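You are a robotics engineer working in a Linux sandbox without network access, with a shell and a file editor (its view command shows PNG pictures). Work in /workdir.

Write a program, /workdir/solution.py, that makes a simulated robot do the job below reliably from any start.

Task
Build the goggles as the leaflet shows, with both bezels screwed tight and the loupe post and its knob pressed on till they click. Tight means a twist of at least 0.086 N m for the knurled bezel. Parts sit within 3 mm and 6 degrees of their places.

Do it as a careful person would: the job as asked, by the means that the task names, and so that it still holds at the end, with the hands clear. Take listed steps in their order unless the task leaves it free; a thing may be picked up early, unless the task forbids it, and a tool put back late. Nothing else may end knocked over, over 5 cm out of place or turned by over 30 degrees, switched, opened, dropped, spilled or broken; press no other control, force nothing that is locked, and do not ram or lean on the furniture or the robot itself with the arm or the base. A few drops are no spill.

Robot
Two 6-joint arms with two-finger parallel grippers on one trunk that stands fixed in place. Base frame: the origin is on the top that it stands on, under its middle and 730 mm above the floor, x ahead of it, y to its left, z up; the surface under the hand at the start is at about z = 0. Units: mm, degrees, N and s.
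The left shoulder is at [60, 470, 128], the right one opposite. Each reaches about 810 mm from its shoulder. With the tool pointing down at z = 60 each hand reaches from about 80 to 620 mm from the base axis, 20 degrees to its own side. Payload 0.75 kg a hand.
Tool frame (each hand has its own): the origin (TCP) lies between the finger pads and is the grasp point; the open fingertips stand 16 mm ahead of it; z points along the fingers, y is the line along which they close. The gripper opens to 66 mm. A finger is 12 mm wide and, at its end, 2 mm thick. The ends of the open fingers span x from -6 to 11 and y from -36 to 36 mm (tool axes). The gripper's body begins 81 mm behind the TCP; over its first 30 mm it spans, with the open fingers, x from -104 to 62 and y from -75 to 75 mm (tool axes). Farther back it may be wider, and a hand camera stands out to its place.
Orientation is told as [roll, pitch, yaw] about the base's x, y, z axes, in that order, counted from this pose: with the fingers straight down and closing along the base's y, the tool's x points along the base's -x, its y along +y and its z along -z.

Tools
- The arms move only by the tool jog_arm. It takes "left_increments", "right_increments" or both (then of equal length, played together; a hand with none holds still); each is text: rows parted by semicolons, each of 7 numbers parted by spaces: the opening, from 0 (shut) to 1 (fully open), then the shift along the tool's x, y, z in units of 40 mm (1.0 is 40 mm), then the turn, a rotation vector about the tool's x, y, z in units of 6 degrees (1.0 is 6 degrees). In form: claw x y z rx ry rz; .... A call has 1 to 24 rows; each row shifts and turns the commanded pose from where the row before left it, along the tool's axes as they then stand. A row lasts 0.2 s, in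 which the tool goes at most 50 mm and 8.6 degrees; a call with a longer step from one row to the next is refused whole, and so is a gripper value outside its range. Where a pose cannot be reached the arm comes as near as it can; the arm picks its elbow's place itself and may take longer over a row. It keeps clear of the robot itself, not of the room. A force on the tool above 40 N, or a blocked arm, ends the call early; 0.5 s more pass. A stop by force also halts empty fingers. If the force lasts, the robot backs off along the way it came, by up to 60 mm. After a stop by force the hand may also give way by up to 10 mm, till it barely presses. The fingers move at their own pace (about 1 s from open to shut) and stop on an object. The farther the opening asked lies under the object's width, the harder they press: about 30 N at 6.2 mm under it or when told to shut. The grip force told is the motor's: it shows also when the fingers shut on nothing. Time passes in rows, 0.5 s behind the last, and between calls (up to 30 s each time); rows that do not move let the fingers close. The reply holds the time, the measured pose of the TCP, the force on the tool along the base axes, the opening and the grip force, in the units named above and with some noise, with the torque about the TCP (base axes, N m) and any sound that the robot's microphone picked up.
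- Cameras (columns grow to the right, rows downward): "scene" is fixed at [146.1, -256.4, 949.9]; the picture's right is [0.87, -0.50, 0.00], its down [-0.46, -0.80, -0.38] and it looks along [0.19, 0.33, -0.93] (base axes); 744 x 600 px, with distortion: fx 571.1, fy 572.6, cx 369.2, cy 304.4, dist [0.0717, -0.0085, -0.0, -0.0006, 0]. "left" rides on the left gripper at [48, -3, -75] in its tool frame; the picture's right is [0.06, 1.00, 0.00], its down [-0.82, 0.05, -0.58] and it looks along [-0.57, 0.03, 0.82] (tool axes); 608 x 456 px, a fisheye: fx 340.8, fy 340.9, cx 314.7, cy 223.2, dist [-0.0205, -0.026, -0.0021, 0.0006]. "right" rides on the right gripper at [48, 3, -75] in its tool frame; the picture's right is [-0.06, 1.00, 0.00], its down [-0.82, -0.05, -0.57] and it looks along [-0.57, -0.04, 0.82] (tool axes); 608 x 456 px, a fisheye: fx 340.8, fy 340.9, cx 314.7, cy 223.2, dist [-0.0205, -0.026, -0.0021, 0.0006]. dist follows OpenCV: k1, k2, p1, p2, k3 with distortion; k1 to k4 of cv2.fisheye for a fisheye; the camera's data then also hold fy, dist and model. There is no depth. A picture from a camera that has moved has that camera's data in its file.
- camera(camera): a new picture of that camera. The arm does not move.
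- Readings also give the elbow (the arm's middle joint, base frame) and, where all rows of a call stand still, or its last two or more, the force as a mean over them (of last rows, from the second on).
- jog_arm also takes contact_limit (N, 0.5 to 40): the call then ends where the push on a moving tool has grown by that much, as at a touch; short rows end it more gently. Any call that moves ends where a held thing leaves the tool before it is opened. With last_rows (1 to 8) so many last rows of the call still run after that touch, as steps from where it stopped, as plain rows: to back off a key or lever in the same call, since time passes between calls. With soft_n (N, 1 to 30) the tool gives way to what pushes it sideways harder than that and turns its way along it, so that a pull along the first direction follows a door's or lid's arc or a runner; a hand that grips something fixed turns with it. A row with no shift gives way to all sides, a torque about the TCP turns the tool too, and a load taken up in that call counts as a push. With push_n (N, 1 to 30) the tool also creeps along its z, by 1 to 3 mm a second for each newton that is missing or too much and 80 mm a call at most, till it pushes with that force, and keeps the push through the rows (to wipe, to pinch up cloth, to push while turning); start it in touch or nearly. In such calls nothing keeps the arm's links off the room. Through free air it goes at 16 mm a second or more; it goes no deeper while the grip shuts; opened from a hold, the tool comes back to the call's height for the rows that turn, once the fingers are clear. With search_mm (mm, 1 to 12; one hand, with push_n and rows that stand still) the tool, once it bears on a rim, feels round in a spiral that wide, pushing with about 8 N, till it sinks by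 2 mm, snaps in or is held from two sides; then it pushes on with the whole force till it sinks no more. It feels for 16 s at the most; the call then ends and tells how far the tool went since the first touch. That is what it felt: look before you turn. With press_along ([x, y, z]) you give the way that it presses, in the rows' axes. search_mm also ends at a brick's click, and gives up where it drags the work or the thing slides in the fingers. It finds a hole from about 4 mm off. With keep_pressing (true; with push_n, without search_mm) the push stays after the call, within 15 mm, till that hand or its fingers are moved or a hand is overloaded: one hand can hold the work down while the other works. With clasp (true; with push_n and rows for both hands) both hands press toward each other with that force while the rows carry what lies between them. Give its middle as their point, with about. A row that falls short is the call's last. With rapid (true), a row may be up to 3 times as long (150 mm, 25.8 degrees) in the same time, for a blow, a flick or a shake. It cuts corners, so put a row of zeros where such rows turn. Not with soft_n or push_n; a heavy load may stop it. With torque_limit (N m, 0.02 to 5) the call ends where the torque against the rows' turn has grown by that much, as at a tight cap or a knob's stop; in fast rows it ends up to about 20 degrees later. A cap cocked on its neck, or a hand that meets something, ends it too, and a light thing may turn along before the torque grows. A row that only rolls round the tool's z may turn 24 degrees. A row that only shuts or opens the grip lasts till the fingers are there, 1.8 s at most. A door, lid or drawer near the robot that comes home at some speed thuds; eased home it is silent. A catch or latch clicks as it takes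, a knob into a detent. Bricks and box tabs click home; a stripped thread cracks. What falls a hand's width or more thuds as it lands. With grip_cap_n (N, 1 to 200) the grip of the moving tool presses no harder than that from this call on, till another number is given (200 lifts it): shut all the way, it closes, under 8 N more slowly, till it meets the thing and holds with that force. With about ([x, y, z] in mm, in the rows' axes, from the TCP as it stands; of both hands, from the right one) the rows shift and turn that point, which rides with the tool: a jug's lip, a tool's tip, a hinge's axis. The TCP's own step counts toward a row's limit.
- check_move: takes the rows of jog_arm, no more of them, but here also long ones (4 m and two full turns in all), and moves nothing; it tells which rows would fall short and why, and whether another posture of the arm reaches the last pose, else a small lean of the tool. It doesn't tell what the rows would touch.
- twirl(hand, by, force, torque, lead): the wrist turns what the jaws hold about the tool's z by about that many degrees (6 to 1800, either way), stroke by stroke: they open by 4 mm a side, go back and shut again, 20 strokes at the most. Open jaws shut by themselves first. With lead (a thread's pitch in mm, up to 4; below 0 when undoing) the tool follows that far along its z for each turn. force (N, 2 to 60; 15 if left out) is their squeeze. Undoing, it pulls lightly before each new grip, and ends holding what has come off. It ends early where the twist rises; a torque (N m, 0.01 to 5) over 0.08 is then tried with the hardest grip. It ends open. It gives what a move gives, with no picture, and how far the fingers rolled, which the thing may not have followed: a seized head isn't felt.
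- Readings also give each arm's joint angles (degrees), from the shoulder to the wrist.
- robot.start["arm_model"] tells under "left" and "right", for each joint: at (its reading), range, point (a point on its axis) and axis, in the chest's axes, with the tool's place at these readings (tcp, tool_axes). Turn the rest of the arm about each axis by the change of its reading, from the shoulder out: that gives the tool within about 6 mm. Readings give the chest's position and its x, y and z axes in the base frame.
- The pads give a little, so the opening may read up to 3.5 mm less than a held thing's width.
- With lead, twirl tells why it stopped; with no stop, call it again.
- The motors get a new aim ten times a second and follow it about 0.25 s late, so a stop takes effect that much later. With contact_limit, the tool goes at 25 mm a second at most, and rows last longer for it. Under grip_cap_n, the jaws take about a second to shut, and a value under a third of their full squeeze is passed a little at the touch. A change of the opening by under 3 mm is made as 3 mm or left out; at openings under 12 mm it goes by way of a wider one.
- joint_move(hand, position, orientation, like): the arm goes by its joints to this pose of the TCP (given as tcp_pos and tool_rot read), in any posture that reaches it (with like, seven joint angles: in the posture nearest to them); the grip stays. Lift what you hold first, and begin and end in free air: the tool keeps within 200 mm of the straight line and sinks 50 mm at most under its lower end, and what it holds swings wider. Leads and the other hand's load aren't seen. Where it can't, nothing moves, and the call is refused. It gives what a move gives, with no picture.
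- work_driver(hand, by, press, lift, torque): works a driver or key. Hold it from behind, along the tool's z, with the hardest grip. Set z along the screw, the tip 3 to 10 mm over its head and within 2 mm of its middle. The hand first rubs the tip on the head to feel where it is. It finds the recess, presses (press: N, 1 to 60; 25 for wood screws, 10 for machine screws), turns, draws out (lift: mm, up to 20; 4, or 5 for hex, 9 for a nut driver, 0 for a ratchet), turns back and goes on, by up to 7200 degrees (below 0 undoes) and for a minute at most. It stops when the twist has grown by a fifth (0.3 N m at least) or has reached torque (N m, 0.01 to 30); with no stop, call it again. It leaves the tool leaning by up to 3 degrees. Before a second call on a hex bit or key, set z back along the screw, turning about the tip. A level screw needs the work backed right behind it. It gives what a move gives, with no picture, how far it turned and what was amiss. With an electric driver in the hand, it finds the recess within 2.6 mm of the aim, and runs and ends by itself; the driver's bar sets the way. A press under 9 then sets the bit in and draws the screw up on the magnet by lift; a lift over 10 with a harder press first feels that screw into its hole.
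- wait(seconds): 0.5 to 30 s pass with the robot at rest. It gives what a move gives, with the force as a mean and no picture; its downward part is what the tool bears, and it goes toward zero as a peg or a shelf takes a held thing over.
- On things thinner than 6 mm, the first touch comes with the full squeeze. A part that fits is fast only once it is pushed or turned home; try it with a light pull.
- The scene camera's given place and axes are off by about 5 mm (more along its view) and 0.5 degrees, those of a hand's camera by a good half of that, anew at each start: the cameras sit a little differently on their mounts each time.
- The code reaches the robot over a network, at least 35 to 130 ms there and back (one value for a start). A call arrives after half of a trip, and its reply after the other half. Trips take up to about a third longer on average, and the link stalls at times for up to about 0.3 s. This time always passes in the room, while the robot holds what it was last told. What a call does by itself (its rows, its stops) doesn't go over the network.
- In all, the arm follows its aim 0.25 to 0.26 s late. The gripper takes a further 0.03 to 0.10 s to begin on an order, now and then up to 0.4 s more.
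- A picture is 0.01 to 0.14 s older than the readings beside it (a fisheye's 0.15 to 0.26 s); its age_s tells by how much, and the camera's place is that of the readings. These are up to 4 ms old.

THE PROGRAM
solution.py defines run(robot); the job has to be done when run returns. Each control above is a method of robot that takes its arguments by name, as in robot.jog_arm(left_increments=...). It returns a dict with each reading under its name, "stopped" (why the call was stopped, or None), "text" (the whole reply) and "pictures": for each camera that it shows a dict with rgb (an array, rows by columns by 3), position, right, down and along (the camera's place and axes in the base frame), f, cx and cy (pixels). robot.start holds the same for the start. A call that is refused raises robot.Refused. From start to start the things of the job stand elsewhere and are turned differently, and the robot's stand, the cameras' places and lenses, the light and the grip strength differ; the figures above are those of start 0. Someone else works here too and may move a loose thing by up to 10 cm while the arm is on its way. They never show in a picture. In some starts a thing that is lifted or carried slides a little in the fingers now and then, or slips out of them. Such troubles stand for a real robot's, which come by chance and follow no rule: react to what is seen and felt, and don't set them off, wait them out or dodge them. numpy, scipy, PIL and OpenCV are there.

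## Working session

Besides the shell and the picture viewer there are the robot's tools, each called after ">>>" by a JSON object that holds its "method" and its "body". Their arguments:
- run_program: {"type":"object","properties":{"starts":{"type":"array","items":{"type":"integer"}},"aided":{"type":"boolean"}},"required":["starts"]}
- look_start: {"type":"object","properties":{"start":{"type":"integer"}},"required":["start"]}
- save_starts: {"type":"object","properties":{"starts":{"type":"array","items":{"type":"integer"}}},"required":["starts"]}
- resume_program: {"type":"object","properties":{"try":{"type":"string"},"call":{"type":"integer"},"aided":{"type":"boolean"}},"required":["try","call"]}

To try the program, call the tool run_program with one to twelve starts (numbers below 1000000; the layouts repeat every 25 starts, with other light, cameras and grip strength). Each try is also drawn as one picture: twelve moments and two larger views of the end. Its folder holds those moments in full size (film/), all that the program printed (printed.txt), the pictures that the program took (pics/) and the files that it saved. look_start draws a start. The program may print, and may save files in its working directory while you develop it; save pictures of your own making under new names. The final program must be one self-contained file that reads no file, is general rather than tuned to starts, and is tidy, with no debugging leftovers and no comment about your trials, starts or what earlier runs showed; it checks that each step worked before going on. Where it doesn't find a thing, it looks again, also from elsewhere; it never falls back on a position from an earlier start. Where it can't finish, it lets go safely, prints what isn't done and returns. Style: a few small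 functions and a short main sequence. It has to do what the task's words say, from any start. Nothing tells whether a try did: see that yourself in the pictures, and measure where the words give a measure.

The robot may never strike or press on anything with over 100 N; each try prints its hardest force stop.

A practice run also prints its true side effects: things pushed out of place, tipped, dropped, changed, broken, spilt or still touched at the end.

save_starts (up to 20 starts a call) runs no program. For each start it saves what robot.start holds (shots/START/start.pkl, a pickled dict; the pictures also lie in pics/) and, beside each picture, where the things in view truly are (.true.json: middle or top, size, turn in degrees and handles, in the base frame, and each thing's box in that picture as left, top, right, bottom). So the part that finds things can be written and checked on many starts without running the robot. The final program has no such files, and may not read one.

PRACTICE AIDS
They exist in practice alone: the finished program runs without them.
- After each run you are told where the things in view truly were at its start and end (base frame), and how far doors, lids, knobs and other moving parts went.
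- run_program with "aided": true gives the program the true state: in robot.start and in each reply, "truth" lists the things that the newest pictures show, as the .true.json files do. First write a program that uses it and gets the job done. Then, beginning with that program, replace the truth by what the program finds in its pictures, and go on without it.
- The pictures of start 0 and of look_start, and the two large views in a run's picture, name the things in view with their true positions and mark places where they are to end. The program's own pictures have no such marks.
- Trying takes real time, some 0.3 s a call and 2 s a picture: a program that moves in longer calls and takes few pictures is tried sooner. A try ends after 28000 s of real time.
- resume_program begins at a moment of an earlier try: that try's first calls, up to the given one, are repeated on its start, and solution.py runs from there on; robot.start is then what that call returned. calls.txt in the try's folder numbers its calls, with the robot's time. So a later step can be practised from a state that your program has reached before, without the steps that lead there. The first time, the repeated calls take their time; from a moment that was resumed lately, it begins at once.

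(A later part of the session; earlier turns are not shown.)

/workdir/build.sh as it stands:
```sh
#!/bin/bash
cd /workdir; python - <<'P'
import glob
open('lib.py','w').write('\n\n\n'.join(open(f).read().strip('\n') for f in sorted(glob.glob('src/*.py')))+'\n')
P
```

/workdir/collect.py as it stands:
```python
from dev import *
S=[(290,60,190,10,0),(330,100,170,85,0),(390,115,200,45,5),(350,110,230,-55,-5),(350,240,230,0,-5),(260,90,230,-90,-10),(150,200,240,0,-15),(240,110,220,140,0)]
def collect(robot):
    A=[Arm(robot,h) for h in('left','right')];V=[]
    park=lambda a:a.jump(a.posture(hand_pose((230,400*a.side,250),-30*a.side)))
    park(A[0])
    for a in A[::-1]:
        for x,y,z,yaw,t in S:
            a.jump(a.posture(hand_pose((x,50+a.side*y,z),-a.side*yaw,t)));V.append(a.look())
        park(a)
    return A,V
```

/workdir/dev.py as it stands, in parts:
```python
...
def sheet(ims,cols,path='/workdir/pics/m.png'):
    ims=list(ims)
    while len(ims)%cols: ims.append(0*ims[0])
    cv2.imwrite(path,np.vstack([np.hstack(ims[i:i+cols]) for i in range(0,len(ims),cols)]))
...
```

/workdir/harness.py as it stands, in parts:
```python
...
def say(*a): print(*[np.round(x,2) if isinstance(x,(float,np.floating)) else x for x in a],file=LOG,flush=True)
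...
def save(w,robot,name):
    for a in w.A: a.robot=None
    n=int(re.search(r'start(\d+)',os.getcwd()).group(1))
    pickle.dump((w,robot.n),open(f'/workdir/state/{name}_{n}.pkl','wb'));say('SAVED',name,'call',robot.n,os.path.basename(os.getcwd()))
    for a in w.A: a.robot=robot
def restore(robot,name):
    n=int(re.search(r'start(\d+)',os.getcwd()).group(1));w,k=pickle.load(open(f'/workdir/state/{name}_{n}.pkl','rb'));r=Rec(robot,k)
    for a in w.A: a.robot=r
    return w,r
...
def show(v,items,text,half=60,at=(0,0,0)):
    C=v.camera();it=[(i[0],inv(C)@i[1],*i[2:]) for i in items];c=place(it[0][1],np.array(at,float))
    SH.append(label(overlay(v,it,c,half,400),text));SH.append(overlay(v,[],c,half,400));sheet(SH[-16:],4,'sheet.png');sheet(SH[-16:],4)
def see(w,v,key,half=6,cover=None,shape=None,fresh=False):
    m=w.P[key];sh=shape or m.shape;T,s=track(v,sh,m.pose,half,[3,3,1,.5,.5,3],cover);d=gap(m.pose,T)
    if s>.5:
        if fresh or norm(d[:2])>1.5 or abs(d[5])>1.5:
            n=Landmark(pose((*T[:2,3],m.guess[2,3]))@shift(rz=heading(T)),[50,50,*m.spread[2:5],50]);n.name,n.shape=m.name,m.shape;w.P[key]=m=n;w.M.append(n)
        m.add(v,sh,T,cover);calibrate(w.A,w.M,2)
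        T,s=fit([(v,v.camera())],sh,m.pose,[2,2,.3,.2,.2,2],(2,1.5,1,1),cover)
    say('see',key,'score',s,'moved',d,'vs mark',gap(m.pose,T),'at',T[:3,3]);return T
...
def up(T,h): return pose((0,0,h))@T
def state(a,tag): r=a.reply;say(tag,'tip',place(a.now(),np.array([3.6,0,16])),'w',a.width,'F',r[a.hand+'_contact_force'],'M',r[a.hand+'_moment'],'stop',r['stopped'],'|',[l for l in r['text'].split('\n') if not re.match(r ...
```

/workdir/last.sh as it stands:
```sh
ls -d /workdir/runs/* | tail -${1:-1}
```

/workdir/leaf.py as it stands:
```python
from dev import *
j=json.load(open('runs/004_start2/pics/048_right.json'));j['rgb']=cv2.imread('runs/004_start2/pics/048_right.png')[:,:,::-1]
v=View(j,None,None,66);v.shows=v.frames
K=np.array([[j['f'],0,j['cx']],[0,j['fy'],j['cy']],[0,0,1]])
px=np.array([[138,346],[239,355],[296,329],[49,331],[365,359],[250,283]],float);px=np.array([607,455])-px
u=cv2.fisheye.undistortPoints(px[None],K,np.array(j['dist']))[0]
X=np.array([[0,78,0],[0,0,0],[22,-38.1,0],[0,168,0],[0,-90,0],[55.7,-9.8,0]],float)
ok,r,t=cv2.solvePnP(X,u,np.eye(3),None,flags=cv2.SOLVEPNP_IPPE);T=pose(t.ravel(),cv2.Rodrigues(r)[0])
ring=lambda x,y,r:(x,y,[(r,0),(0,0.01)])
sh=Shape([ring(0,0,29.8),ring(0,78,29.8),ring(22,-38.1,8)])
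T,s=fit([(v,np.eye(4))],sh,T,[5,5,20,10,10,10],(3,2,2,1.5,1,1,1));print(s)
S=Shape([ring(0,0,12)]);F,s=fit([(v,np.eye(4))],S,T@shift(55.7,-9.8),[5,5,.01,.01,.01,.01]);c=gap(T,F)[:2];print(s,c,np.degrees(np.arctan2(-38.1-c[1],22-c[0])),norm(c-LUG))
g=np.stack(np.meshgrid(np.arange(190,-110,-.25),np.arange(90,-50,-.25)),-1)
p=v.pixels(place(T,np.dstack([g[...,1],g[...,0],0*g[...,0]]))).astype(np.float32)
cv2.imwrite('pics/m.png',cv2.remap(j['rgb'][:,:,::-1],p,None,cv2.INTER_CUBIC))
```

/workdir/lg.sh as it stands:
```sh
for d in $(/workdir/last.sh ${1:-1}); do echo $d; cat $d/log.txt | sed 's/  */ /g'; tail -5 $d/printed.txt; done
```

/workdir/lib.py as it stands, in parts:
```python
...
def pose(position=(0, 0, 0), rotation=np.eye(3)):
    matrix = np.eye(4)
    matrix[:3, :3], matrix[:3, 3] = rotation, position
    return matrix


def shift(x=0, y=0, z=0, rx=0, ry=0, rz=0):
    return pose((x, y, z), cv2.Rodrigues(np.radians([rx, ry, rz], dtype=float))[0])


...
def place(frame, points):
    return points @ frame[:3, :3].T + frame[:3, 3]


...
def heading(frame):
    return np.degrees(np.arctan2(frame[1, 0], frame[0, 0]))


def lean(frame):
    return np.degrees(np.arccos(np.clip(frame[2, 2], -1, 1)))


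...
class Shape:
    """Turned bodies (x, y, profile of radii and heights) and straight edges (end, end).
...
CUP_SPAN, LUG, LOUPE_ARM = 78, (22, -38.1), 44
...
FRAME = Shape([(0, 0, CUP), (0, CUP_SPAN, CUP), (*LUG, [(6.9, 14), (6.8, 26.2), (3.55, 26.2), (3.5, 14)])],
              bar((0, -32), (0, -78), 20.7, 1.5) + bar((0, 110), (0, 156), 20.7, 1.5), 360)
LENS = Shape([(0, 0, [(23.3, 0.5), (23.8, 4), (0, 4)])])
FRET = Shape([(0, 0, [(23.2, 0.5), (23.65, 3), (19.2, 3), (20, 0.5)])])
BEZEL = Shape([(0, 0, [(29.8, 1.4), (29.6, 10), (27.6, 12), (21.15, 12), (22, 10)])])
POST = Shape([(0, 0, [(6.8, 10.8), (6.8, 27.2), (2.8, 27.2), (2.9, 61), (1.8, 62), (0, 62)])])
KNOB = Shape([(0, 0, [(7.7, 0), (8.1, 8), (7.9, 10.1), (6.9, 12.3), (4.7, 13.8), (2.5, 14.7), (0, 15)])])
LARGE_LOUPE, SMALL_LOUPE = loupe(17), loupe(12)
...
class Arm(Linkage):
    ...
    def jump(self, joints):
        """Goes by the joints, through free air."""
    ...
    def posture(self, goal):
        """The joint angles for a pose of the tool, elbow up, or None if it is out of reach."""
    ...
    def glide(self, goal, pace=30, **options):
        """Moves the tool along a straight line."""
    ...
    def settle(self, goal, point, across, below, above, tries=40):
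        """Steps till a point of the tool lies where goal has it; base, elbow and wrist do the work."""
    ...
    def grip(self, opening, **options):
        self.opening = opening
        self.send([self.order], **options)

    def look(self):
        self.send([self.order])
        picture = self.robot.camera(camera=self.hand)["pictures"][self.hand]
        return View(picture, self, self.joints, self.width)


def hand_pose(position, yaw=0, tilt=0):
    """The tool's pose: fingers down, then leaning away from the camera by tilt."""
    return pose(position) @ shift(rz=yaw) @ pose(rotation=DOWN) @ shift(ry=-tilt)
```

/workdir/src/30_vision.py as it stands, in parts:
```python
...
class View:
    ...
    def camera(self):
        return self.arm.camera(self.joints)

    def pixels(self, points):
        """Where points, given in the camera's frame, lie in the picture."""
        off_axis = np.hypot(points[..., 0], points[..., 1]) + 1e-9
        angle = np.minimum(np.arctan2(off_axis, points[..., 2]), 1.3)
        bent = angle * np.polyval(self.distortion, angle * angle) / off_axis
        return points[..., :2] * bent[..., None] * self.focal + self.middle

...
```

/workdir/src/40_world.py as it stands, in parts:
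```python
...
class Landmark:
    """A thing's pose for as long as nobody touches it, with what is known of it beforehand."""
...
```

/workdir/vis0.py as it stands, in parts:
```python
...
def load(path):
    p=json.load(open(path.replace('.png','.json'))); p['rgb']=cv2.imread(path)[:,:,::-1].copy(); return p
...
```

View /workdir/pics/m.png

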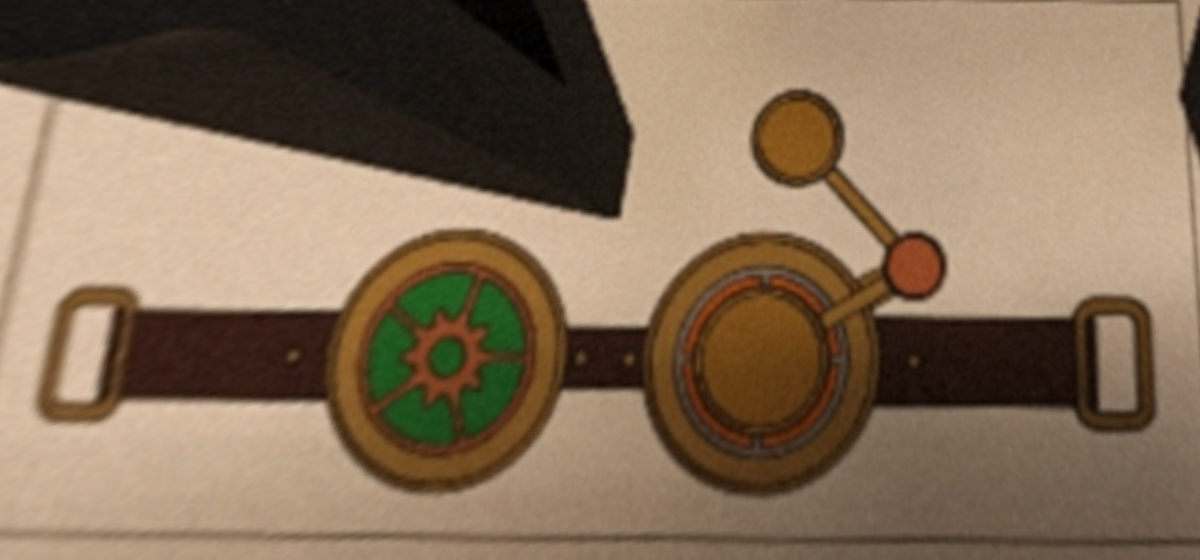

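```bash
cd /workdir; cat >> leaf.py <<'E'
from scipy.optimize import least_squares
# free fit: circles + lines with free sizes
def shp(p):
    b,w,sw,kr,ir=p
    L=[((w,-b+12,0),(w,-b+3,0)),((-w,-b+12,0),(-w,-b+3,0)),((w-4,-b,0),(-w+4,-b,0))]
    L+=[tuple((x,78-y,z) for x,y,z in l) for l in L]
    L+=[((s*sw,-34,0),(s*sw,-76,0)) for s in(1,-1)]+[((s*sw,112,0),(s*sw,154,0)) for s in(1,-1)]
    return Shape([ring(0,0,29.8),ring(0,78,29.8),ring(22,-38.1,kr),ring(0,78,ir)],L)
best=(0,)
for b in (96,97,98,99):
  for d in range(6):
    G=T@shift(*np.random.randn(6)*[1,1,3,4,4,1]*(d>0))
    G,s=fit([(v,np.eye(4))],shp((b,16.3,10.8,8,21.5)),G,[5,5,20,10,10,10],(5,4,3,2,2,1.5,1,1,1))
    if s>best[0]: best=(s,b,G)
print(best[:2]);T=best[2]
F,s=fit([(v,np.eye(4))],S,T@shift(55.7,-9.8),[5,5,.01,.01,.01,.01]);c=gap(T,F)[:2];print(s,c,np.degrees(np.arctan2(-38.1-c[1],22-c[0])),norm(c-LUG))
p=v.pixels(place(T,np.dstack([g[...,1],g[...,0],0*g[...,0]]))).astype(np.float32)
cv2.imwrite('pics/m.png',cv2.remap(j['rgb'][:,:,::-1],p,None,cv2.INTER_CUBIC))
E
python leaf.py
```

```text
0.6165013895606396
0.7264950042148505 [55.39 -9.36] -139.2777742344704 44.05985318023249
(np.float64(0.7383044585307543), 96)
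0.5185447041352598 [54.06 -6.74] -135.62915943576243 44.849640988318136
```

View /workdir/pics/m.png

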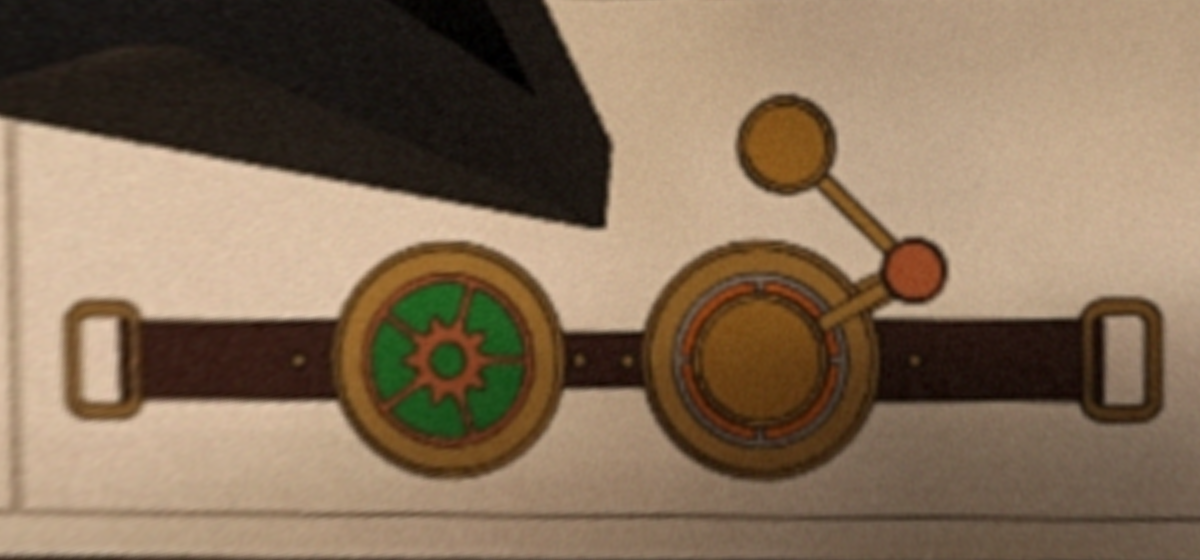

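```bash
cd /workdir
cat > t.py <<'E'
from harness import *
w,k=pickle.load(open('state/survey_2.pkl','rb'))
a=w.L;print(a.points,a.axes,a.limits,a.home_tool,a.errors,w.R.errors,sep='\n')
for key,m in w.P.items(): print(key,m.pose[:3,3],heading(m.pose))
F=w.P['goggle'].pose
for a in w.A:
  for nm,p in (('R',(0,0,36)),('L',(0,78,36)),('lug',(22,-38,80))):
    for h in (15,45):
      out=[]
      for t in range(0,40,2):
        c=place(F,np.array(p))+(0,0,h);d=c-a.points[1];yaw=np.degrees(np.arctan2(d[1],d[0]))
        if a.posture(hand_pose(c,yaw,t)) is not None: out.append(t)
      print(a.hand,nm,h,round(yaw),out[:1])
E
python t.py; rm -f log.txt
```

```text
[[ 60.  470.   80.1]
 [ 60.  470.  128.1]
 [119.9 398.7 419.4]
 [245.2 249.5 464.8]
 [307.9 174.9 487.5]
 [306.8 176.1 382.8]]
[[ 0.    0.   -1.  ]
 [ 0.77  0.64  0.  ]
 [ 0.77  0.64  0.  ]
 [-0.63  0.75 -0.23]
 [ 0.77  0.64 -0.  ]
 [ 0.01 -0.01  1.  ]]
[[-175.  175.]
 [-104.   70.]
 [   2.  178.]
 [-175.  175.]
 [-105.  126.]
 [-175.  175.]]
[[ -1.     0.    -0.01 305.9 ]
 [  0.     1.     0.01 177.2 ]
 [  0.01   0.01  -1.   287.8 ]
 [  0.     0.     0.     1.  ]]
[-9.4  -1.44 -2.31  0.28 -0.12  0.15  1.32  0.48 -0.71 -3.82 -2.51  3.9  -0.12  0.26 -0.14  0.23  0.14 -0.06]
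[-2.54  0.99  1.12 -0.19  0.51 -0.02  0.58 -0.3  -0.03 -2.08 -0.02 -2.03  0.06  0.35 -0.38 -0.12  0.02 -0.03]
goggle [324.85  11.18   8.9 ] -0.04874155158016359
green [ 350.1  -165.44   18.84] -0.00024294821231199724
orange [414.92 220.27  18.84] 0.00011471778229586301
copper [ 415.   -110.29   19.03] -0.00010854448886738563
silver [350.01 265.36  19.15] 0.00026881848612571606
large [438.48  37.78   8.98] -3.6206512913932065
small [486.37 -93.02   9.07] -110.6337413342443
knurledL [274.91 225.56   8.88] -7.915086508591509e-05
knurledR [ 240.64 -207.87    9.14] -5.582899891355359e-05
loupe [440.23 -35.03   9.16] -3.0698913351245075e-05
copperk [ 485.02 -177.47    9.03] -7.616664017115587e-05
left R 15 -60 [0]
left R 45 -60 [0]
left L 15 -55 [0]
left L 45 -55 [0]
left lug 15 -60 [2]
left lug 45 -60 [4]
right R 15 61 [0]
right R 45 61 [0]
right L 15 65 [12]
right L 45 65 [14]
right lug 15 57 [0]
right lug 45 57 [0]
```

```bash
cd /workdir; cat > solution.py <<'E'
import sys; sys.path.insert(0,'/workdir')
from harness import *
def run(robot):
    w,r=restore(robot,'survey')
    a=w.L;P=np.array([3.6,0,16-2.2])
    def grasp(T,yaw): return hand_pose(place(T,np.array([0,0,4.])),yaw)@pose(-P)
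    G=grasp(w.P['orange'].pose,-35);a.jump(a.posture(up(G,90)));a.glide(up(G,40))
    v=a.look();T=see(w,v,'orange');G=grasp(T,-35)
    a.grip(58);a.glide(up(G,5),pace=12);say(a.settle(G,P,1,.4,.4),r.n);state(a,'at grasp')
    a.grip(0);state(a,'shut');hold=inv(a.now())@T;say('hold',gap(inv(G)@T,hold))
    a.glide(up(a.now(),40),pace=12);state(a,'lifted');v=a.look()
    H,s=fit([(v,a.mount)],LENS,hold,[2,1,1,2,5,.1]);say('in hand',s,gap(hold,H),H[:3,3])
    F=w.P['goggle'].pose;seat=F@shift(z=36);G=hand_pose(seat[:3,3],-50)@pose(-H[:3,3])
    a.glide(up(a.now(),30));a.glide(up(G,45))
    for k,g in enumerate((up(G,45),up(G,12))):
        a.glide(g);v=a.look();H,s=fit([(v,a.mount)],LENS,H,[2,1,1,2,5,.1]);say('in hand',s,H[:3,3],lean(a.now()@H))
        cover=LENS.at(inv(F)@a.now()@H);F=see(w,v,'goggle',cover=cover);show(v,[(FRAME,F,cover),(LENS,a.now()@H)],'frame',80,(0,20,30))
    w.H=H;w.F=F;save(w,r,'lensover')
    seat=F@shift(z=36);G=hand_pose(seat[:3,3],-50)@pose(-H[:3,3])
    n=r.n;say(a.settle(up(G,2),H[:3,3],.3,2,3),r.n-n);say('rel',gap(seat,a.now()@H)[:3])
    v=a.look();H,s=fit([(v,a.mount)],LENS,H,[2,1,1,2,5,.1]);cover=LENS.at(inv(F)@a.now()@H);F=see(w,v,'goggle',cover=cover);show(v,[(FRAME,F,cover),(LENS,a.now()@H)],'low',50,(0,0,30))
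    seat=F@shift(z=36);say('rel',gap(seat,a.now()@H)[:3]);w.H=H;w.F=F;save(w,r,'lenslow')
    a.glide(up(a.now(),-10),pace=2,contact_limit=4);state(a,'down');say('rel',gap(seat,a.now()@H)[:3])
    v=a.look();H,s=fit([(v,a.mount)],LENS,H,[2,1,1,2,5,.1]);cover=LENS.at(inv(F)@a.now()@H);F=see(w,v,'goggle',cover=cover);show(v,[(FRAME,F,cover),(LENS,a.now()@H)],'down',50,(0,0,30))
    say('rel',gap(F@shift(z=36),a.now()@H)[:3],H[:3,3])
    a.grip(58);state(a,'open');a.glide(up(a.now(),30),pace=10);v=a.look();F=see(w,v,'goggle')
    T,s=fit([(v,v.camera())],LENS,F@shift(z=30.8),[2,2,3,5,5,.1]);say('lens',s,gap(F,T));show(v,[(FRAME,F),(LENS,T)],'after',50,(0,0,30))
E
```

```text
(no output)
```

>>> {"method": "resume_program", "body": {"try": "015_start2", "call": 51}}

```text
start 2: the program ran to its end; ended at 76 s after 33 calls; force stops 0; side effects: none; picture: runs/016_start2/film.png
truly, at the start (base frame, mm): goggle frame middle [325.0, 50.0, 27.0], turned -90.0 degrees; green lens middle [350.0, -165.0, 21.0], turned -90.0 degrees; orange lens middle [415.0, 220.0, 21.0], turned -90.0 degrees; copper cog fret middle [415.0, -110.0, 21.0], turned -90.0 degrees; silver cross fret middle [350.0, 265.0, 21.0], turned -90.0 degrees; large loupe middle [455.0, 37.0, 15.0], turned -4.0 degrees; small loupe middle [479.0, -111.0, 15.0], turned -110.0 degrees; knurled bezel middle [275.0, 225.0, 15.0], turned -90.0 degrees; knurled bezel middle [241.0, -208.0, 15.0], turned -128.0 degrees; loupe post middle [440.0, -35.0, 40.0], turned -90.0 degrees; copper knob middle [485.0, -177.0, 17.0], turned -17.0 degrees; beige project board middle [370.0, 50.0, 10.0], turned -90.0 degrees; goggles leaflet middle [640.0, 50.0, 133.0], turned -90.0 degrees
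truly, at the end (base frame, mm): goggle frame middle [325.0, 50.0, 27.0], turned -90.0 degrees; green lens middle [350.0, -165.0, 21.0], turned -90.0 degrees; orange lens middle [325.0, 11.0, 41.0], turned -106.0 degrees; copper cog fret middle [415.0, -110.0, 21.0], turned -90.0 degrees; silver cross fret middle [350.0, 265.0, 21.0], turned -90.0 degrees; large loupe middle [455.0, 37.0, 15.0], turned -4.0 degrees; small loupe middle [479.0, -111.0, 15.0], turned -110.0 degrees; knurled bezel middle [275.0, 225.0, 15.0], turned -90.0 degrees; knurled bezel middle [241.0, -208.0, 15.0], turned -128.0 degrees; loupe post middle [440.0, -35.0, 40.0], turned -90.0 degrees; copper knob middle [485.0, -177.0, 17.0], turned -17.0 degrees; beige project board middle [370.0, 50.0, 10.0], turned -90.0 degrees; goggles leaflet middle [640.0, 50.0, 133.0], turned -90.0 degrees
```

```bash
cd /workdir; ./lg.sh
```

```text
/workdir/runs/016_start2
see orange score 0.85 moved [ 0.89 0.49 0.69 -0.35 -0.39 0. ] vs mark [ 0.58 0.41 0.45 -0.11 -0.13 0. ] at [415.54 220.73 19.32]
True 60
at grasp tip [415.93 220.87 21.07] w 57.9 F [1.7, -0.8, 1.7] M [0.01, 0.17, 0.02] stop None | ["left joints allow a turn about the tool's z of: [170.0, -180.0]"]
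shut tip [415.83 220.97 20.87] w 45.8 F [-1.4, 0.8, 2.0] M [-0.11, -0.09, 0.01] stop None | ["left joints allow a turn about the tool's z of: [170.0, -180.0]"]
hold [-0.31 -0.22 0.25 0.34 0.46 0.11]
lifted tip [416.71 220.49 62.75] w 45.8 F [1.2, 0.5, -3.9] M [-0.1, -0.11, 0.02] stop None | ["left joints allow a turn about the tool's z of: [170.0, -180.0]"]
in hand 0.83 [ 0.33 0.27 -0.66 -0.93 -1.08 -0. ] [ 3.6 0.05 18.2 ]
in hand 0.79 [ 3.45 0.07 18.49] 2.09
see goggle score 0.72 moved [ 0.01 0.52 -1.01 0.21 -0.04 -0.24] vs mark [-0.11 0.25 -0.21 0. 0.04 -0.24] at [324.75 11.45 8.64]
in hand 0.72 [ 3.53 0.07 18.28] 1.89
see goggle score 0.67 moved [ 0.63 -0.06 0.1 -0.07 -0.02 -0.05] vs mark [ 0.12 -0. 0.28 -0.05 -0.01 -0.16] at [325. 11.19 9.14]
SAVED lensover call 72 016_start2
True 3
rel [0.17 0.06 1.66]
see goggle score 0.65 moved [0.62 0.18 0.14 0.25 0.2 0.18] vs mark [0.26 0.19 0.24 0.17 0.03 0.05] at [325.16 11.39 9.09]
rel [-0.17 -0.05 1.22]
SAVED lenslow call 77 016_start2
down tip [324.09 12.02 45.91] w 45.8 F [-0.9, 1.0, 0.6] M [-0.15, -0.03, 0.03] stop stopped in row 3 (left hand): the force on the tool changed by as much as was asked; the commanded pose now lies on the row's line, as far along as the tool got | ["left joints allow a turn about the tool's z of: [180.0, -170.0]", "stopped in row 3 (left hand): the force on the tool changed by as much as was asked; the commanded pose now lies on the row's line, as far along as the tool got"]
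rel [-1.01 0.57 -1.61]
see goggle score 0.7 moved [-0.08 0.12 0.06 -0.06 0.06 -0.1 ] vs mark [-0.05 0.09 0.03 -0.04 0.02 -0.09] at [324.85 11.3 8.88]
rel [-1.26 1.96 -0.4 ] [ 3.46 0.06 18.27]
open tip [323.5 13.68 47.17] w 57.8 F [-4.2, 5.0, -1.4] M [-0.16, -0.05, -0.01] stop None | ["left joints allow a turn about the tool's z of: [180.0, -170.0]"]
see goggle score 0.64 moved [-0.55 0.42 0.06 0.09 0.05 -0.03] vs mark [-0.35 0.29 -0.08 -0. -0.03 -0.06] at [324.55 11.51 8.78]
lens 0.73 [-0.22 0.28 31.02 -3.65 -0.09 0.01]
```

View /workdir/pics/m.png

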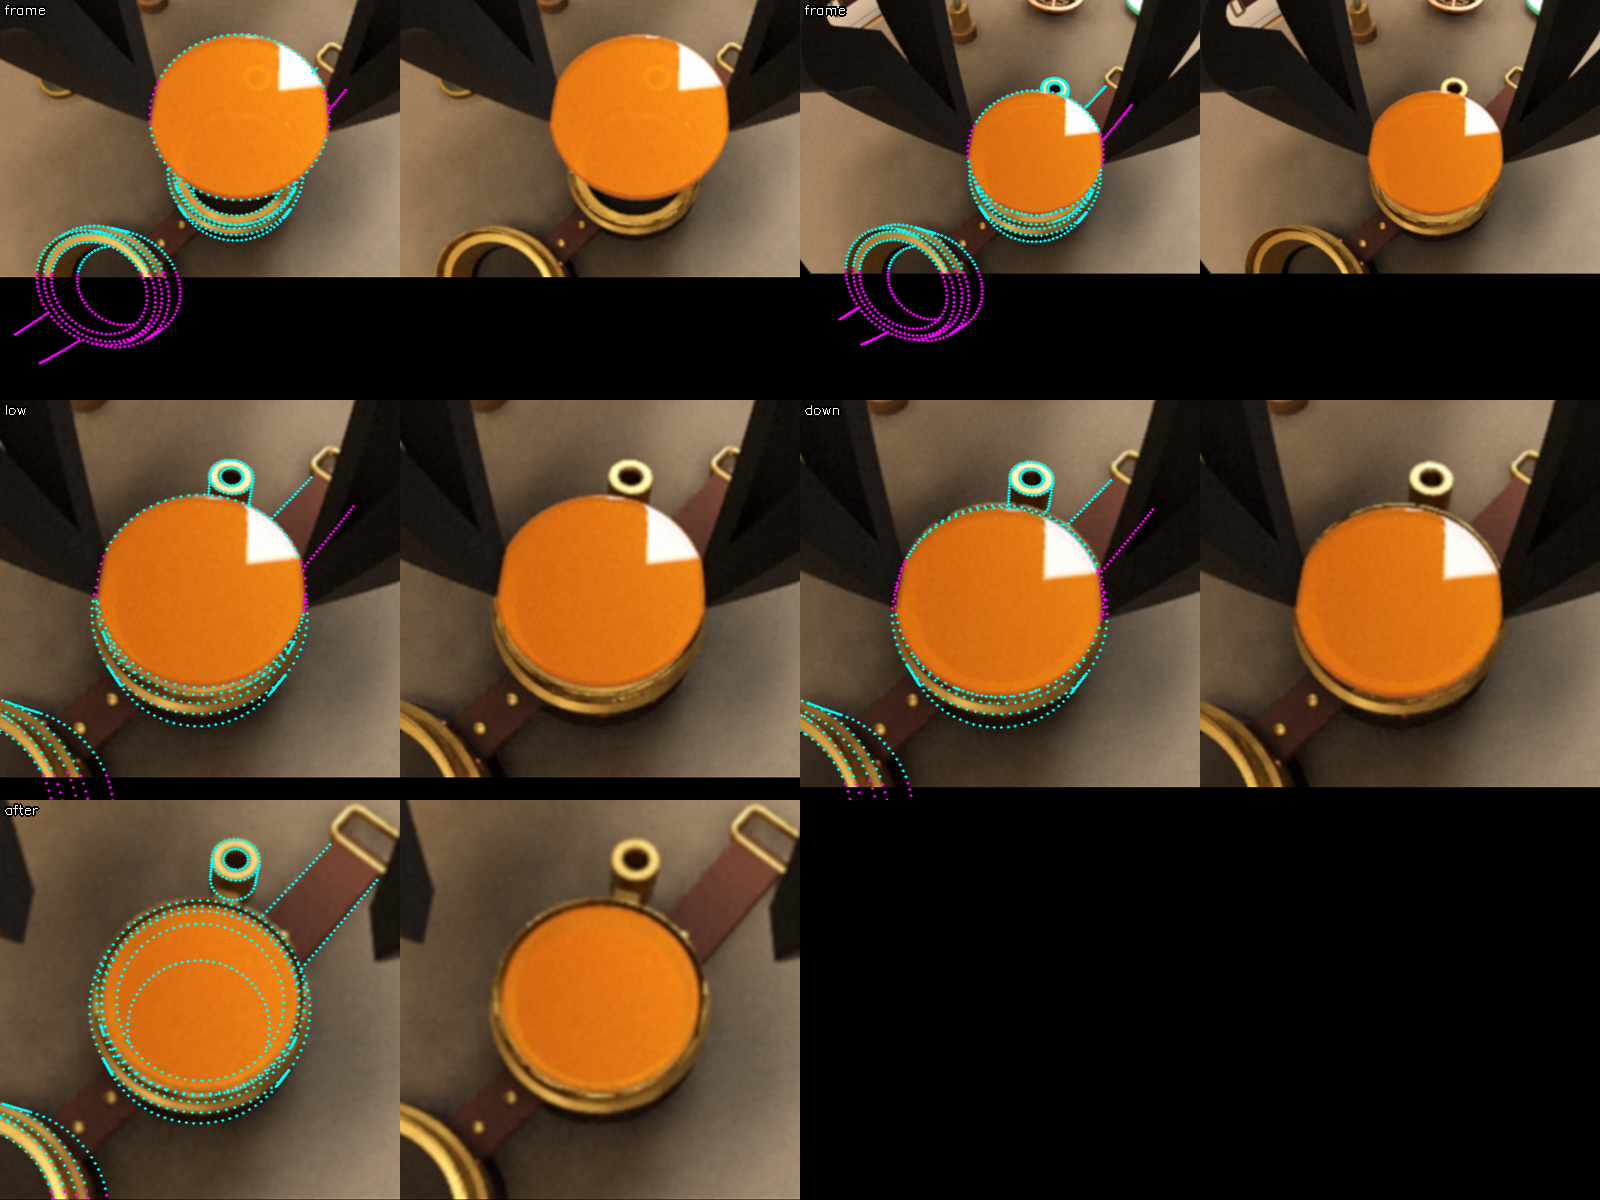

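```bash
cd /workdir; cat > solution.py <<'E'
import sys; sys.path.insert(0,'/workdir')
from harness import *
def run(robot):
    w,r=restore(robot,'lenslow');a=w.L;H=w.H;F=w.F
    k=len(glob.glob('/workdir/runs/*'))%3;off=[(1.5,0),(-2,2),(2.2,2.2)][k]
    seat=F@shift(z=36);G=hand_pose(seat[:3,3]+(*off,0),-50)@pose(-H[:3,3])
    n=r.n;say(a.settle(up(G,2),H[:3,3],.3,1.5,2),r.n-n);say('rel',gap(seat,a.now()@H)[:3])
    a.grip(58);say('rel',gap(seat,a.now()@H)[:3]);a.glide(up(a.now(),30),pace=10);v=a.look();F=see(w,v,'goggle')
    T,s=fit([(v,v.camera())],LENS,F@shift(z=30.8),[2,2,3,5,5,.1]);say('lens',s,gap(F,T));show(v,[(FRAME,F),(LENS,T)],'after',50,(0,0,30))
E
```

```text
(no output)
```

>>> {"method": "resume_program", "body": {"try": "016_start2", "call": 77}}

```text
start 2: the program ran to its end; ended at 81 s after 14 calls; force stops 0; side effects: none; picture: runs/017_start2/film.png
truly, at the start (base frame, mm): goggle frame middle [325.0, 50.0, 27.0], turned -90.0 degrees; green lens middle [350.0, -165.0, 21.0], turned -90.0 degrees; orange lens middle [415.0, 220.0, 21.0], turned -90.0 degrees; copper cog fret middle [415.0, -110.0, 21.0], turned -90.0 degrees; silver cross fret middle [350.0, 265.0, 21.0], turned -90.0 degrees; large loupe middle [455.0, 37.0, 15.0], turned -4.0 degrees; small loupe middle [479.0, -111.0, 15.0], turned -110.0 degrees; knurled bezel middle [275.0, 225.0, 15.0], turned -90.0 degrees; knurled bezel middle [241.0, -208.0, 15.0], turned -128.0 degrees; loupe post middle [440.0, -35.0, 40.0], turned -90.0 degrees; copper knob middle [485.0, -177.0, 17.0], turned -17.0 degrees; beige project board middle [370.0, 50.0, 10.0], turned -90.0 degrees; goggles leaflet middle [640.0, 50.0, 133.0], turned -90.0 degrees
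truly, at the end (base frame, mm): goggle frame middle [325.0, 50.0, 27.0], turned -90.0 degrees; green lens middle [350.0, -165.0, 21.0], turned -90.0 degrees; orange lens middle [323.0, 13.0, 45.0], turned -106.0 degrees; copper cog fret middle [415.0, -110.0, 21.0], turned -90.0 degrees; silver cross fret middle [350.0, 265.0, 21.0], turned -90.0 degrees; large loupe middle [455.0, 37.0, 15.0], turned -3.0 degrees; small loupe middle [479.0, -111.0, 15.0], turned -110.0 degrees; knurled bezel middle [275.0, 225.0, 15.0], turned -90.0 degrees; knurled bezel middle [241.0, -208.0, 15.0], turned -128.0 degrees; loupe post middle [440.0, -35.0, 40.0], turned -90.0 degrees; copper knob middle [485.0, -177.0, 17.0], turned -17.0 degrees; beige project board middle [370.0, 50.0, 10.0], turned -90.0 degrees; goggles leaflet middle [640.0, 50.0, 133.0], turned -90.0 degrees
```

>>> {"method": "resume_program", "body": {"try": "016_start2", "call": 77}}

```text
start 2: the program ran to its end; ended at 75 s after 6 calls; force stops 0; side effects: none; picture: runs/018_start2/film.png
truly, at the start (base frame, mm): goggle frame middle [325.0, 50.0, 27.0], turned -90.0 degrees; green lens middle [350.0, -165.0, 21.0], turned -90.0 degrees; orange lens middle [415.0, 220.0, 21.0], turned -90.0 degrees; copper cog fret middle [415.0, -110.0, 21.0], turned -90.0 degrees; silver cross fret middle [350.0, 265.0, 21.0], turned -90.0 degrees; large loupe middle [455.0, 37.0, 15.0], turned -4.0 degrees; small loupe middle [479.0, -111.0, 15.0], turned -110.0 degrees; knurled bezel middle [275.0, 225.0, 15.0], turned -90.0 degrees; knurled bezel middle [241.0, -208.0, 15.0], turned -128.0 degrees; loupe post middle [440.0, -35.0, 40.0], turned -90.0 degrees; copper knob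 middle [485.0, -177.0, 17.0], turned -17.0 degrees; beige project board middle [370.0, 50.0, 10.0], turned -90.0 degrees; goggles leaflet middle [640.0, 50.0, 133.0], turned -90.0 degrees
truly, at the end (base frame, mm): goggle frame middle [325.0, 50.0, 27.0], turned -90.0 degrees; green lens middle [350.0, -165.0, 21.0], turned -90.0 degrees; orange lens middle [327.0, 13.0, 45.0], turned -104.0 degrees; copper cog fret middle [415.0, -110.0, 21.0], turned -90.0 degrees; silver cross fret middle [350.0, 265.0, 21.0], turned -90.0 degrees; large loupe middle [455.0, 37.0, 15.0], turned -3.0 degrees; small loupe middle [479.0, -111.0, 15.0], turned -110.0 degrees; knurled bezel middle [275.0, 225.0, 15.0], turned -90.0 degrees; knurled bezel middle [241.0, -208.0, 15.0], turned -128.0 degrees; loupe post middle [440.0, -35.0, 40.0], turned -90.0 degrees; copper knob middle [485.0, -177.0, 17.0], turned -17.0 degrees; beige project board middle [370.0, 50.0, 10.0], turned -90.0 degrees; goggles leaflet middle [640.0, 50.0, 133.0], turned -90.0 degrees
```

>>> {"method": "resume_program", "body": {"try": "016_start2", "call": 77}}

```text
start 2: the program ran to its end; ended at 92 s after 29 calls; force stops 0; side effects: none; picture: runs/019_start2/film.png
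truly, at the start (base frame, mm): goggle frame middle [325.0, 50.0, 27.0], turned -90.0 degrees; green lens middle [350.0, -165.0, 21.0], turned -90.0 degrees; orange lens middle [415.0, 220.0, 21.0], turned -90.0 degrees; copper cog fret middle [415.0, -110.0, 21.0], turned -90.0 degrees; silver cross fret middle [350.0, 265.0, 21.0], turned -90.0 degrees; large loupe middle [455.0, 37.0, 15.0], turned -4.0 degrees; small loupe middle [479.0, -111.0, 15.0], turned -110.0 degrees; knurled bezel middle [275.0, 225.0, 15.0], turned -90.0 degrees; knurled bezel middle [241.0, -208.0, 15.0], turned -128.0 degrees; loupe post middle [440.0, -35.0, 40.0], turned -90.0 degrees; copper knob middle [485.0, -177.0, 17.0], turned -17.0 degrees; beige project board middle [370.0, 50.0, 10.0], turned -90.0 degrees; goggles leaflet middle [640.0, 50.0, 133.0], turned -90.0 degrees
truly, at the end (base frame, mm): goggle frame middle [325.0, 50.0, 27.0], turned -90.0 degrees; green lens middle [350.0, -165.0, 21.0], turned -90.0 degrees; orange lens middle [325.0, 11.0, 41.0], turned -105.0 degrees; copper cog fret middle [415.0, -110.0, 21.0], turned -90.0 degrees; silver cross fret middle [350.0, 265.0, 21.0], turned -90.0 degrees; large loupe middle [455.0, 37.0, 15.0], turned -3.0 degrees; small loupe middle [479.0, -111.0, 15.0], turned -110.0 degrees; knurled bezel middle [275.0, 225.0, 15.0], turned -90.0 degrees; knurled bezel middle [241.0, -208.0, 15.0], turned -128.0 degrees; loupe post middle [440.0, -35.0, 40.0], turned -90.0 degrees; copper knob middle [485.0, -177.0, 17.0], turned -17.0 degrees; beige project board middle [370.0, 50.0, 10.0], turned -90.0 degrees; goggles leaflet middle [640.0, 50.0, 133.0], turned -90.0 degrees
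```

```bash
cd /workdir; for d in runs/017* runs/018* runs/019*; do cat $d/log.txt; done; python -c "
from dev import *
sheet([cv2.imread(glob.glob(f'runs/0{k}*/sheet.png')[0])[:,:800] for k in (17,18,19)],2)"
```

```text
True 10
rel [-1.91  2.02  2.06]
rel [-2.42  1.51  2.36]
see goggle score 0.64 moved [-0.02  0.31 -0.27 -0.34 -0.25 -0.21] vs mark [-0.08  0.29 -0.18 -0.15 -0.09 -0.14] at [324.83  11.49   8.67]
lens 0.76 [-1.55  1.52 32.88  2.65  4.92 -0.01]
True 2
rel [2.44 2.15 0.8 ]
rel [2.44 2.35 0.6 ]
see goggle score 0.6 moved [ 0.04  0.07 -0.08 -0.3   0.06 -0.09] vs mark [ 0.03  0.09 -0.06 -0.11  0.01 -0.03] at [324.93  11.29   8.79]
lens 0.6 [-0.21  3.09 39.52 11.64 -0.56 -0.02]
True 25
rel [ 1.34 -0.24  1.04]
rel [ 1.33 -0.01  1.13]
see goggle score 0.63 moved [ 0.14  0.37 -0.12 -0.12 -0.14 -0.12] vs mark [ 0.09  0.31 -0.06 -0.02 -0.04 -0.07] at [325.    11.52   8.79]
lens 0.75 [-0.2   0.19 30.74 -1.03 -1.62  0.  ]
```

View /workdir/pics/m.png

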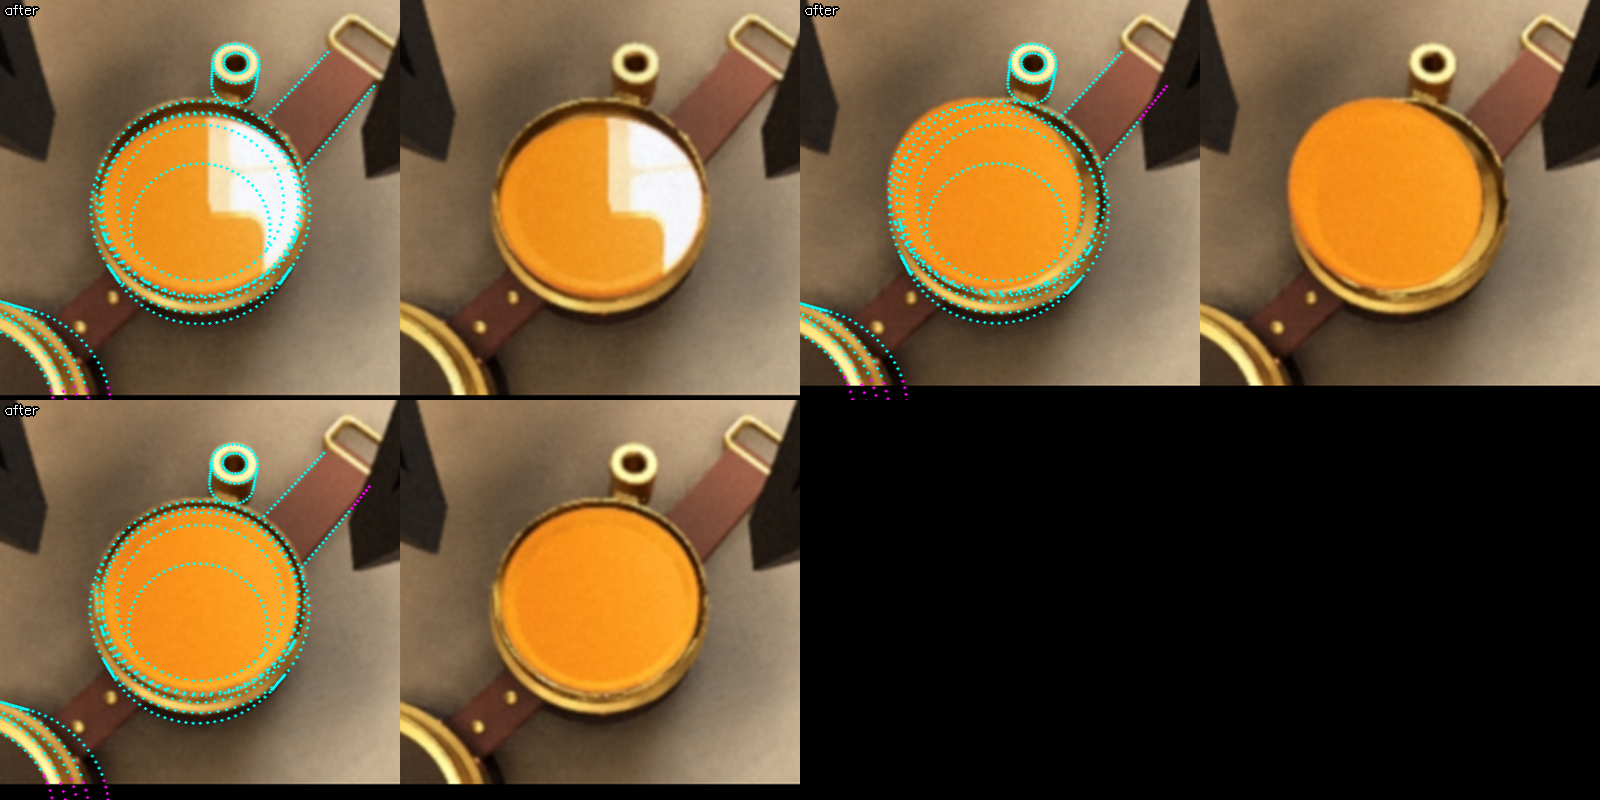

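```bash
cd /workdir
cat > src/60_parts.py <<'E'
# ---------------------------------------------------------------- the parts and where they go

class Part:
    """A part, its seat on the frame, and how it is held.

    The finger tips go to the point grip, with the hand turned by one of turns. The part
    may sit turned by any multiple of period. Its foot is offered at the height entry.
    """

    def __init__(self, name, shape, tint, seat, entry, grip, width, period=15, turns=range(0, 360, 15)):
        self.name, self.shape, self.tint, self.seat, self.entry = name, shape, np.array(tint), seat, entry
        self.grip, self.width, self.period, self.turns = np.array(grip, float), width, period, turns
        self.axis = np.r_[self.grip[:2], 0]
        self.mark = None


def leaflet():
    """The parts in the leaflet's order."""
    def on_post(z, turn):
        return shift(*LUG, z, rz=turn) @ shift(x=-LOUPE_ARM)
    across = (-30, -15, 0, 15, 30, 150, 165, 180, 195, 210)
    return [
        Part("green lens", LENS, (-0.9, -0.37), shift(0, CUP_SPAN, 30), 36, (0, 0, 1), 47.6),
        Part("orange lens", LENS, (0.45, -1.16), shift(0, 0, 30), 36, (0, 0, 1), 47.6),
        Part("cog fret", FRET, (0.25, -0.25), shift(0, CUP_SPAN, 34), 36.5, (0, 0, 0.3), 47.3, 72),
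        Part("cross fret", FRET, (-0.06, 0.14), shift(0, 0, 34), 36.5, (0, 0, 0.3), 47.3, 90),
        Part("left bezel", BEZEL, (0.08, -0.45), shift(0, CUP_SPAN, 27), 37, (0, 0, 3.5), 59.6),
        Part("right bezel", BEZEL, (0.08, -0.45), shift(0, 0, 27), 37, (0, 0, 3.5), 59.6),
        Part("loupe post", POST, (0.08, -0.3), shift(*LUG, 15.4), 26.2, (0, 0, 15), 13.6),
        Part("large loupe", LARGE_LOUPE, (0.1, -0.38), on_post(42.6, -60), 77.4, (LOUPE_ARM, 0, 3), 13.7, 360, across),
        Part("small loupe", SMALL_LOUPE, (0.1, -0.38), on_post(54.6, -135), 77.4, (LOUPE_ARM, 0, 3), 13.7, 360, across),
        Part("knob", KNOB, (0.38, -0.33), shift(*LUG, 66.6), 77.4, (0, 0, 2.5), 16)]
E
cat > src/70_plan.py <<'E'
# ---------------------------------------------------------------- choosing a grasp

def up(frame, height):
    return shift(z=height) @ frame


def columns(shape, frame):
    """Upright cylinders (x, y, radius, top) that hold the shape at that pose."""
    return [(*place(frame, np.array([x, y, z]))[:2], radius, frame[2, 3] + z)
            for x, y, profile in shape.bodies for radius, z in profile]


def room(points, obstacles):
    """The least distance from these points to upright cylinders."""
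    x, y, radius, top = np.transpose(obstacles)[:, :, None]
    beside = np.hypot(points[:, 0] - x, points[:, 1] - y) - radius
    return np.hypot(np.maximum(beside, 0), np.maximum(points[:, 2] - top, 0)).min()


def finger_points(opening):
    return np.array([(x, side * (opening / 2 + y), 16 - h) for h in (0, 4, 8, 14, 22, 32, 45, 60) for side in (1, -1)
                     for x in np.linspace(-1.7 - 0.35 * h, 8.9 + 0.18 * h, 4) for y in (0, 2 + 0.43 * h)])


def grasp(part, turn, tilt):
    """The tool's pose in the part's frame."""
    pad = 0.5 if part.shape is BEZEL else 3.3 + 0.13 * tilt
    return hand_pose(part.grip + (0, 0, 0.025 * tilt), turn, tilt) @ shift(-pad, 0, -16)


def effort(arm, tool, opening, obstacles):
    """How awkward a pose of the tool is: stretched, twisted or close to other things."""
    joints = arm.posture(up(tool, 20))
    if joints is None or arm.posture(up(tool, 50)) is None:
        return np.inf
    body = place(tool, np.array(list(product((-104, 62), (-75, 75), [-81]))))
    if (body[:, 0] - 0.7 * body[:, 2]).max() > LEAFLET_FOOT:
        return np.inf
    clear = room(place(tool, finger_points(opening)), obstacles)
    return (max(0, 45 - joints[2]) / 12) ** 2 + (joints[5] / 80) ** 2 + 30 * max(0, 1 - clear / 6) ** 2


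def plan(arms, part, goal, obstacles):
    """The cheapest way to take the part and set it at goal: cost, arm, grasp and the goal as turned."""
    ways, known = [(np.inf, None, None, None)], {}
    tilts = [0] if part.shape is BEZEL else (0, 7, 14, 20, 26)
    for arm, tilt, turn in product(arms, tilts, part.turns):
        hold = grasp(part, turn, tilt)
        taking = effort(arm, part.mark.pose @ hold, min(66, part.width + 12), obstacles) + (tilt / 12) ** 2
        for spin in range(0, 360, part.period) if taking < ways[0][0] else ():
            key = arm, tilt, (turn + spin) % 360
            if key not in known:
                known[key] = effort(arm, goal @ shift(rz=spin) @ hold, part.width + 6, obstacles)
            if taking + known[key] < ways[0][0]:
                ways[0] = taking + known[key], arm, hold, goal @ shift(rz=spin)
    return ways[0]


LEAFLET_FOOT = 530
E
./build.sh; cat > t.py <<'E'
from harness import *
w,k=pickle.load(open('state/survey_2.pkl','rb'))
a=w.L
for d in (480,520,550,570,585,595):
    T=hand_pose((60+d*.6,470-d*.8,-72+0),-53);print(d,a.posture(T))
parts=leaflet();keys='green orange copper silver knurledL knurledR loupe large small copperk'.split()
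for p,k in zip(parts,keys): p.mark=w.P[k]
F=w.P['goggle'].pose
for p in parts:
    t=time.time();obs=columns(FRAME,F)+[c for q in parts if q is not p for c in columns(q.shape,q.mark.pose)]
    g=F@p.seat;g[2,3]=F[2,3]+(p.entry+2 if p.shape in(LENS,FRET) else p.seat[2,3])
    c,a,h,g=plan(w.A,p,g,obs)
    if a: print(p.name,round(c,1),a.hand,'tilt',round(180-lean(h)),'pick',a.posture(p.mark.pose@h),'put',a.posture(g@h),round(time.time()-t,1))
    else: print(p.name,None)
    p.mark=Landmark(F@p.seat,[1]*6)
E
python t.py; rm -f log.txt
```

```text
480 [50.92 41.74 85.72  3.87 55.04 -4.93]
520 [51.   48.5  72.    3.86 62.   -4.85]
550 [51.05 54.7  59.45  3.86 68.36 -4.79]
570 [51.09 59.89 48.95  3.86 73.66 -4.75]
585 None
595 None
green lens 9.3 right tilt 20 pick [ 45.81  11.38 117.14   0.63  31.39   4.47] put [64.57 44.9  54.14 -0.5  61.06  7.99] 0.5
orange lens 4.9 left tilt 0 pick [33.01 24.19 93.87  3.84 64.56  0.17] put [57.77 40.13 60.1   3.85 82.23 -5.11] 0.8
cog fret 10.5 right tilt 20 pick [ 42.39  24.99  95.31  10.41  40.68 -20.48] put [64.57 44.91 54.17 -0.5  61.03  8.  ] 0.7
cross fret 6.0 left tilt 0 pick [ 33.02  11.53 114.1    3.81  56.92 -14.8 ] put [57.69 40.19 60.03  3.83 82.3   9.82] 0.9
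left bezel 0.0 left tilt 0 pick [ 45.92   7.   122.31   3.99  53.18  -2.01] put [52.83 26.68 85.4   3.85 70.44  4.94] 0.2
right bezel 0.0 right tilt 0 pick [ 54.65   5.81 124.5    1.46  49.63  -2.38] put [60.5  44.52 54.44  1.58 81.02  3.2 ] 0.2
loupe post 1.2 right tilt 7 pick [48.28 46.81 53.18  1.22 72.82  6.04] put [ 54.57  35.96  70.13   7.34  69.29 -49.49] 0.5
large loupe 3.6 left tilt 14 pick [45.97 51.78 46.27 -3.15 72.46 26.28] put [ 56.43  38.9   62.01   8.46  68.18 -22.8 ] 0.1
small loupe 2.5 right tilt 0 pick [ 38.69  42.03  64.24   1.82  73.45 -28.04] put [56.34 38.62 59.9   1.62 81.45 14.02] 0.2
knob 1.0 right tilt 0 pick [ 33.96  39.01  69.87   1.81  70.9  -23.38] put [56.44 38.25 58.36  1.62 83.34 -0.89] 0.6
```

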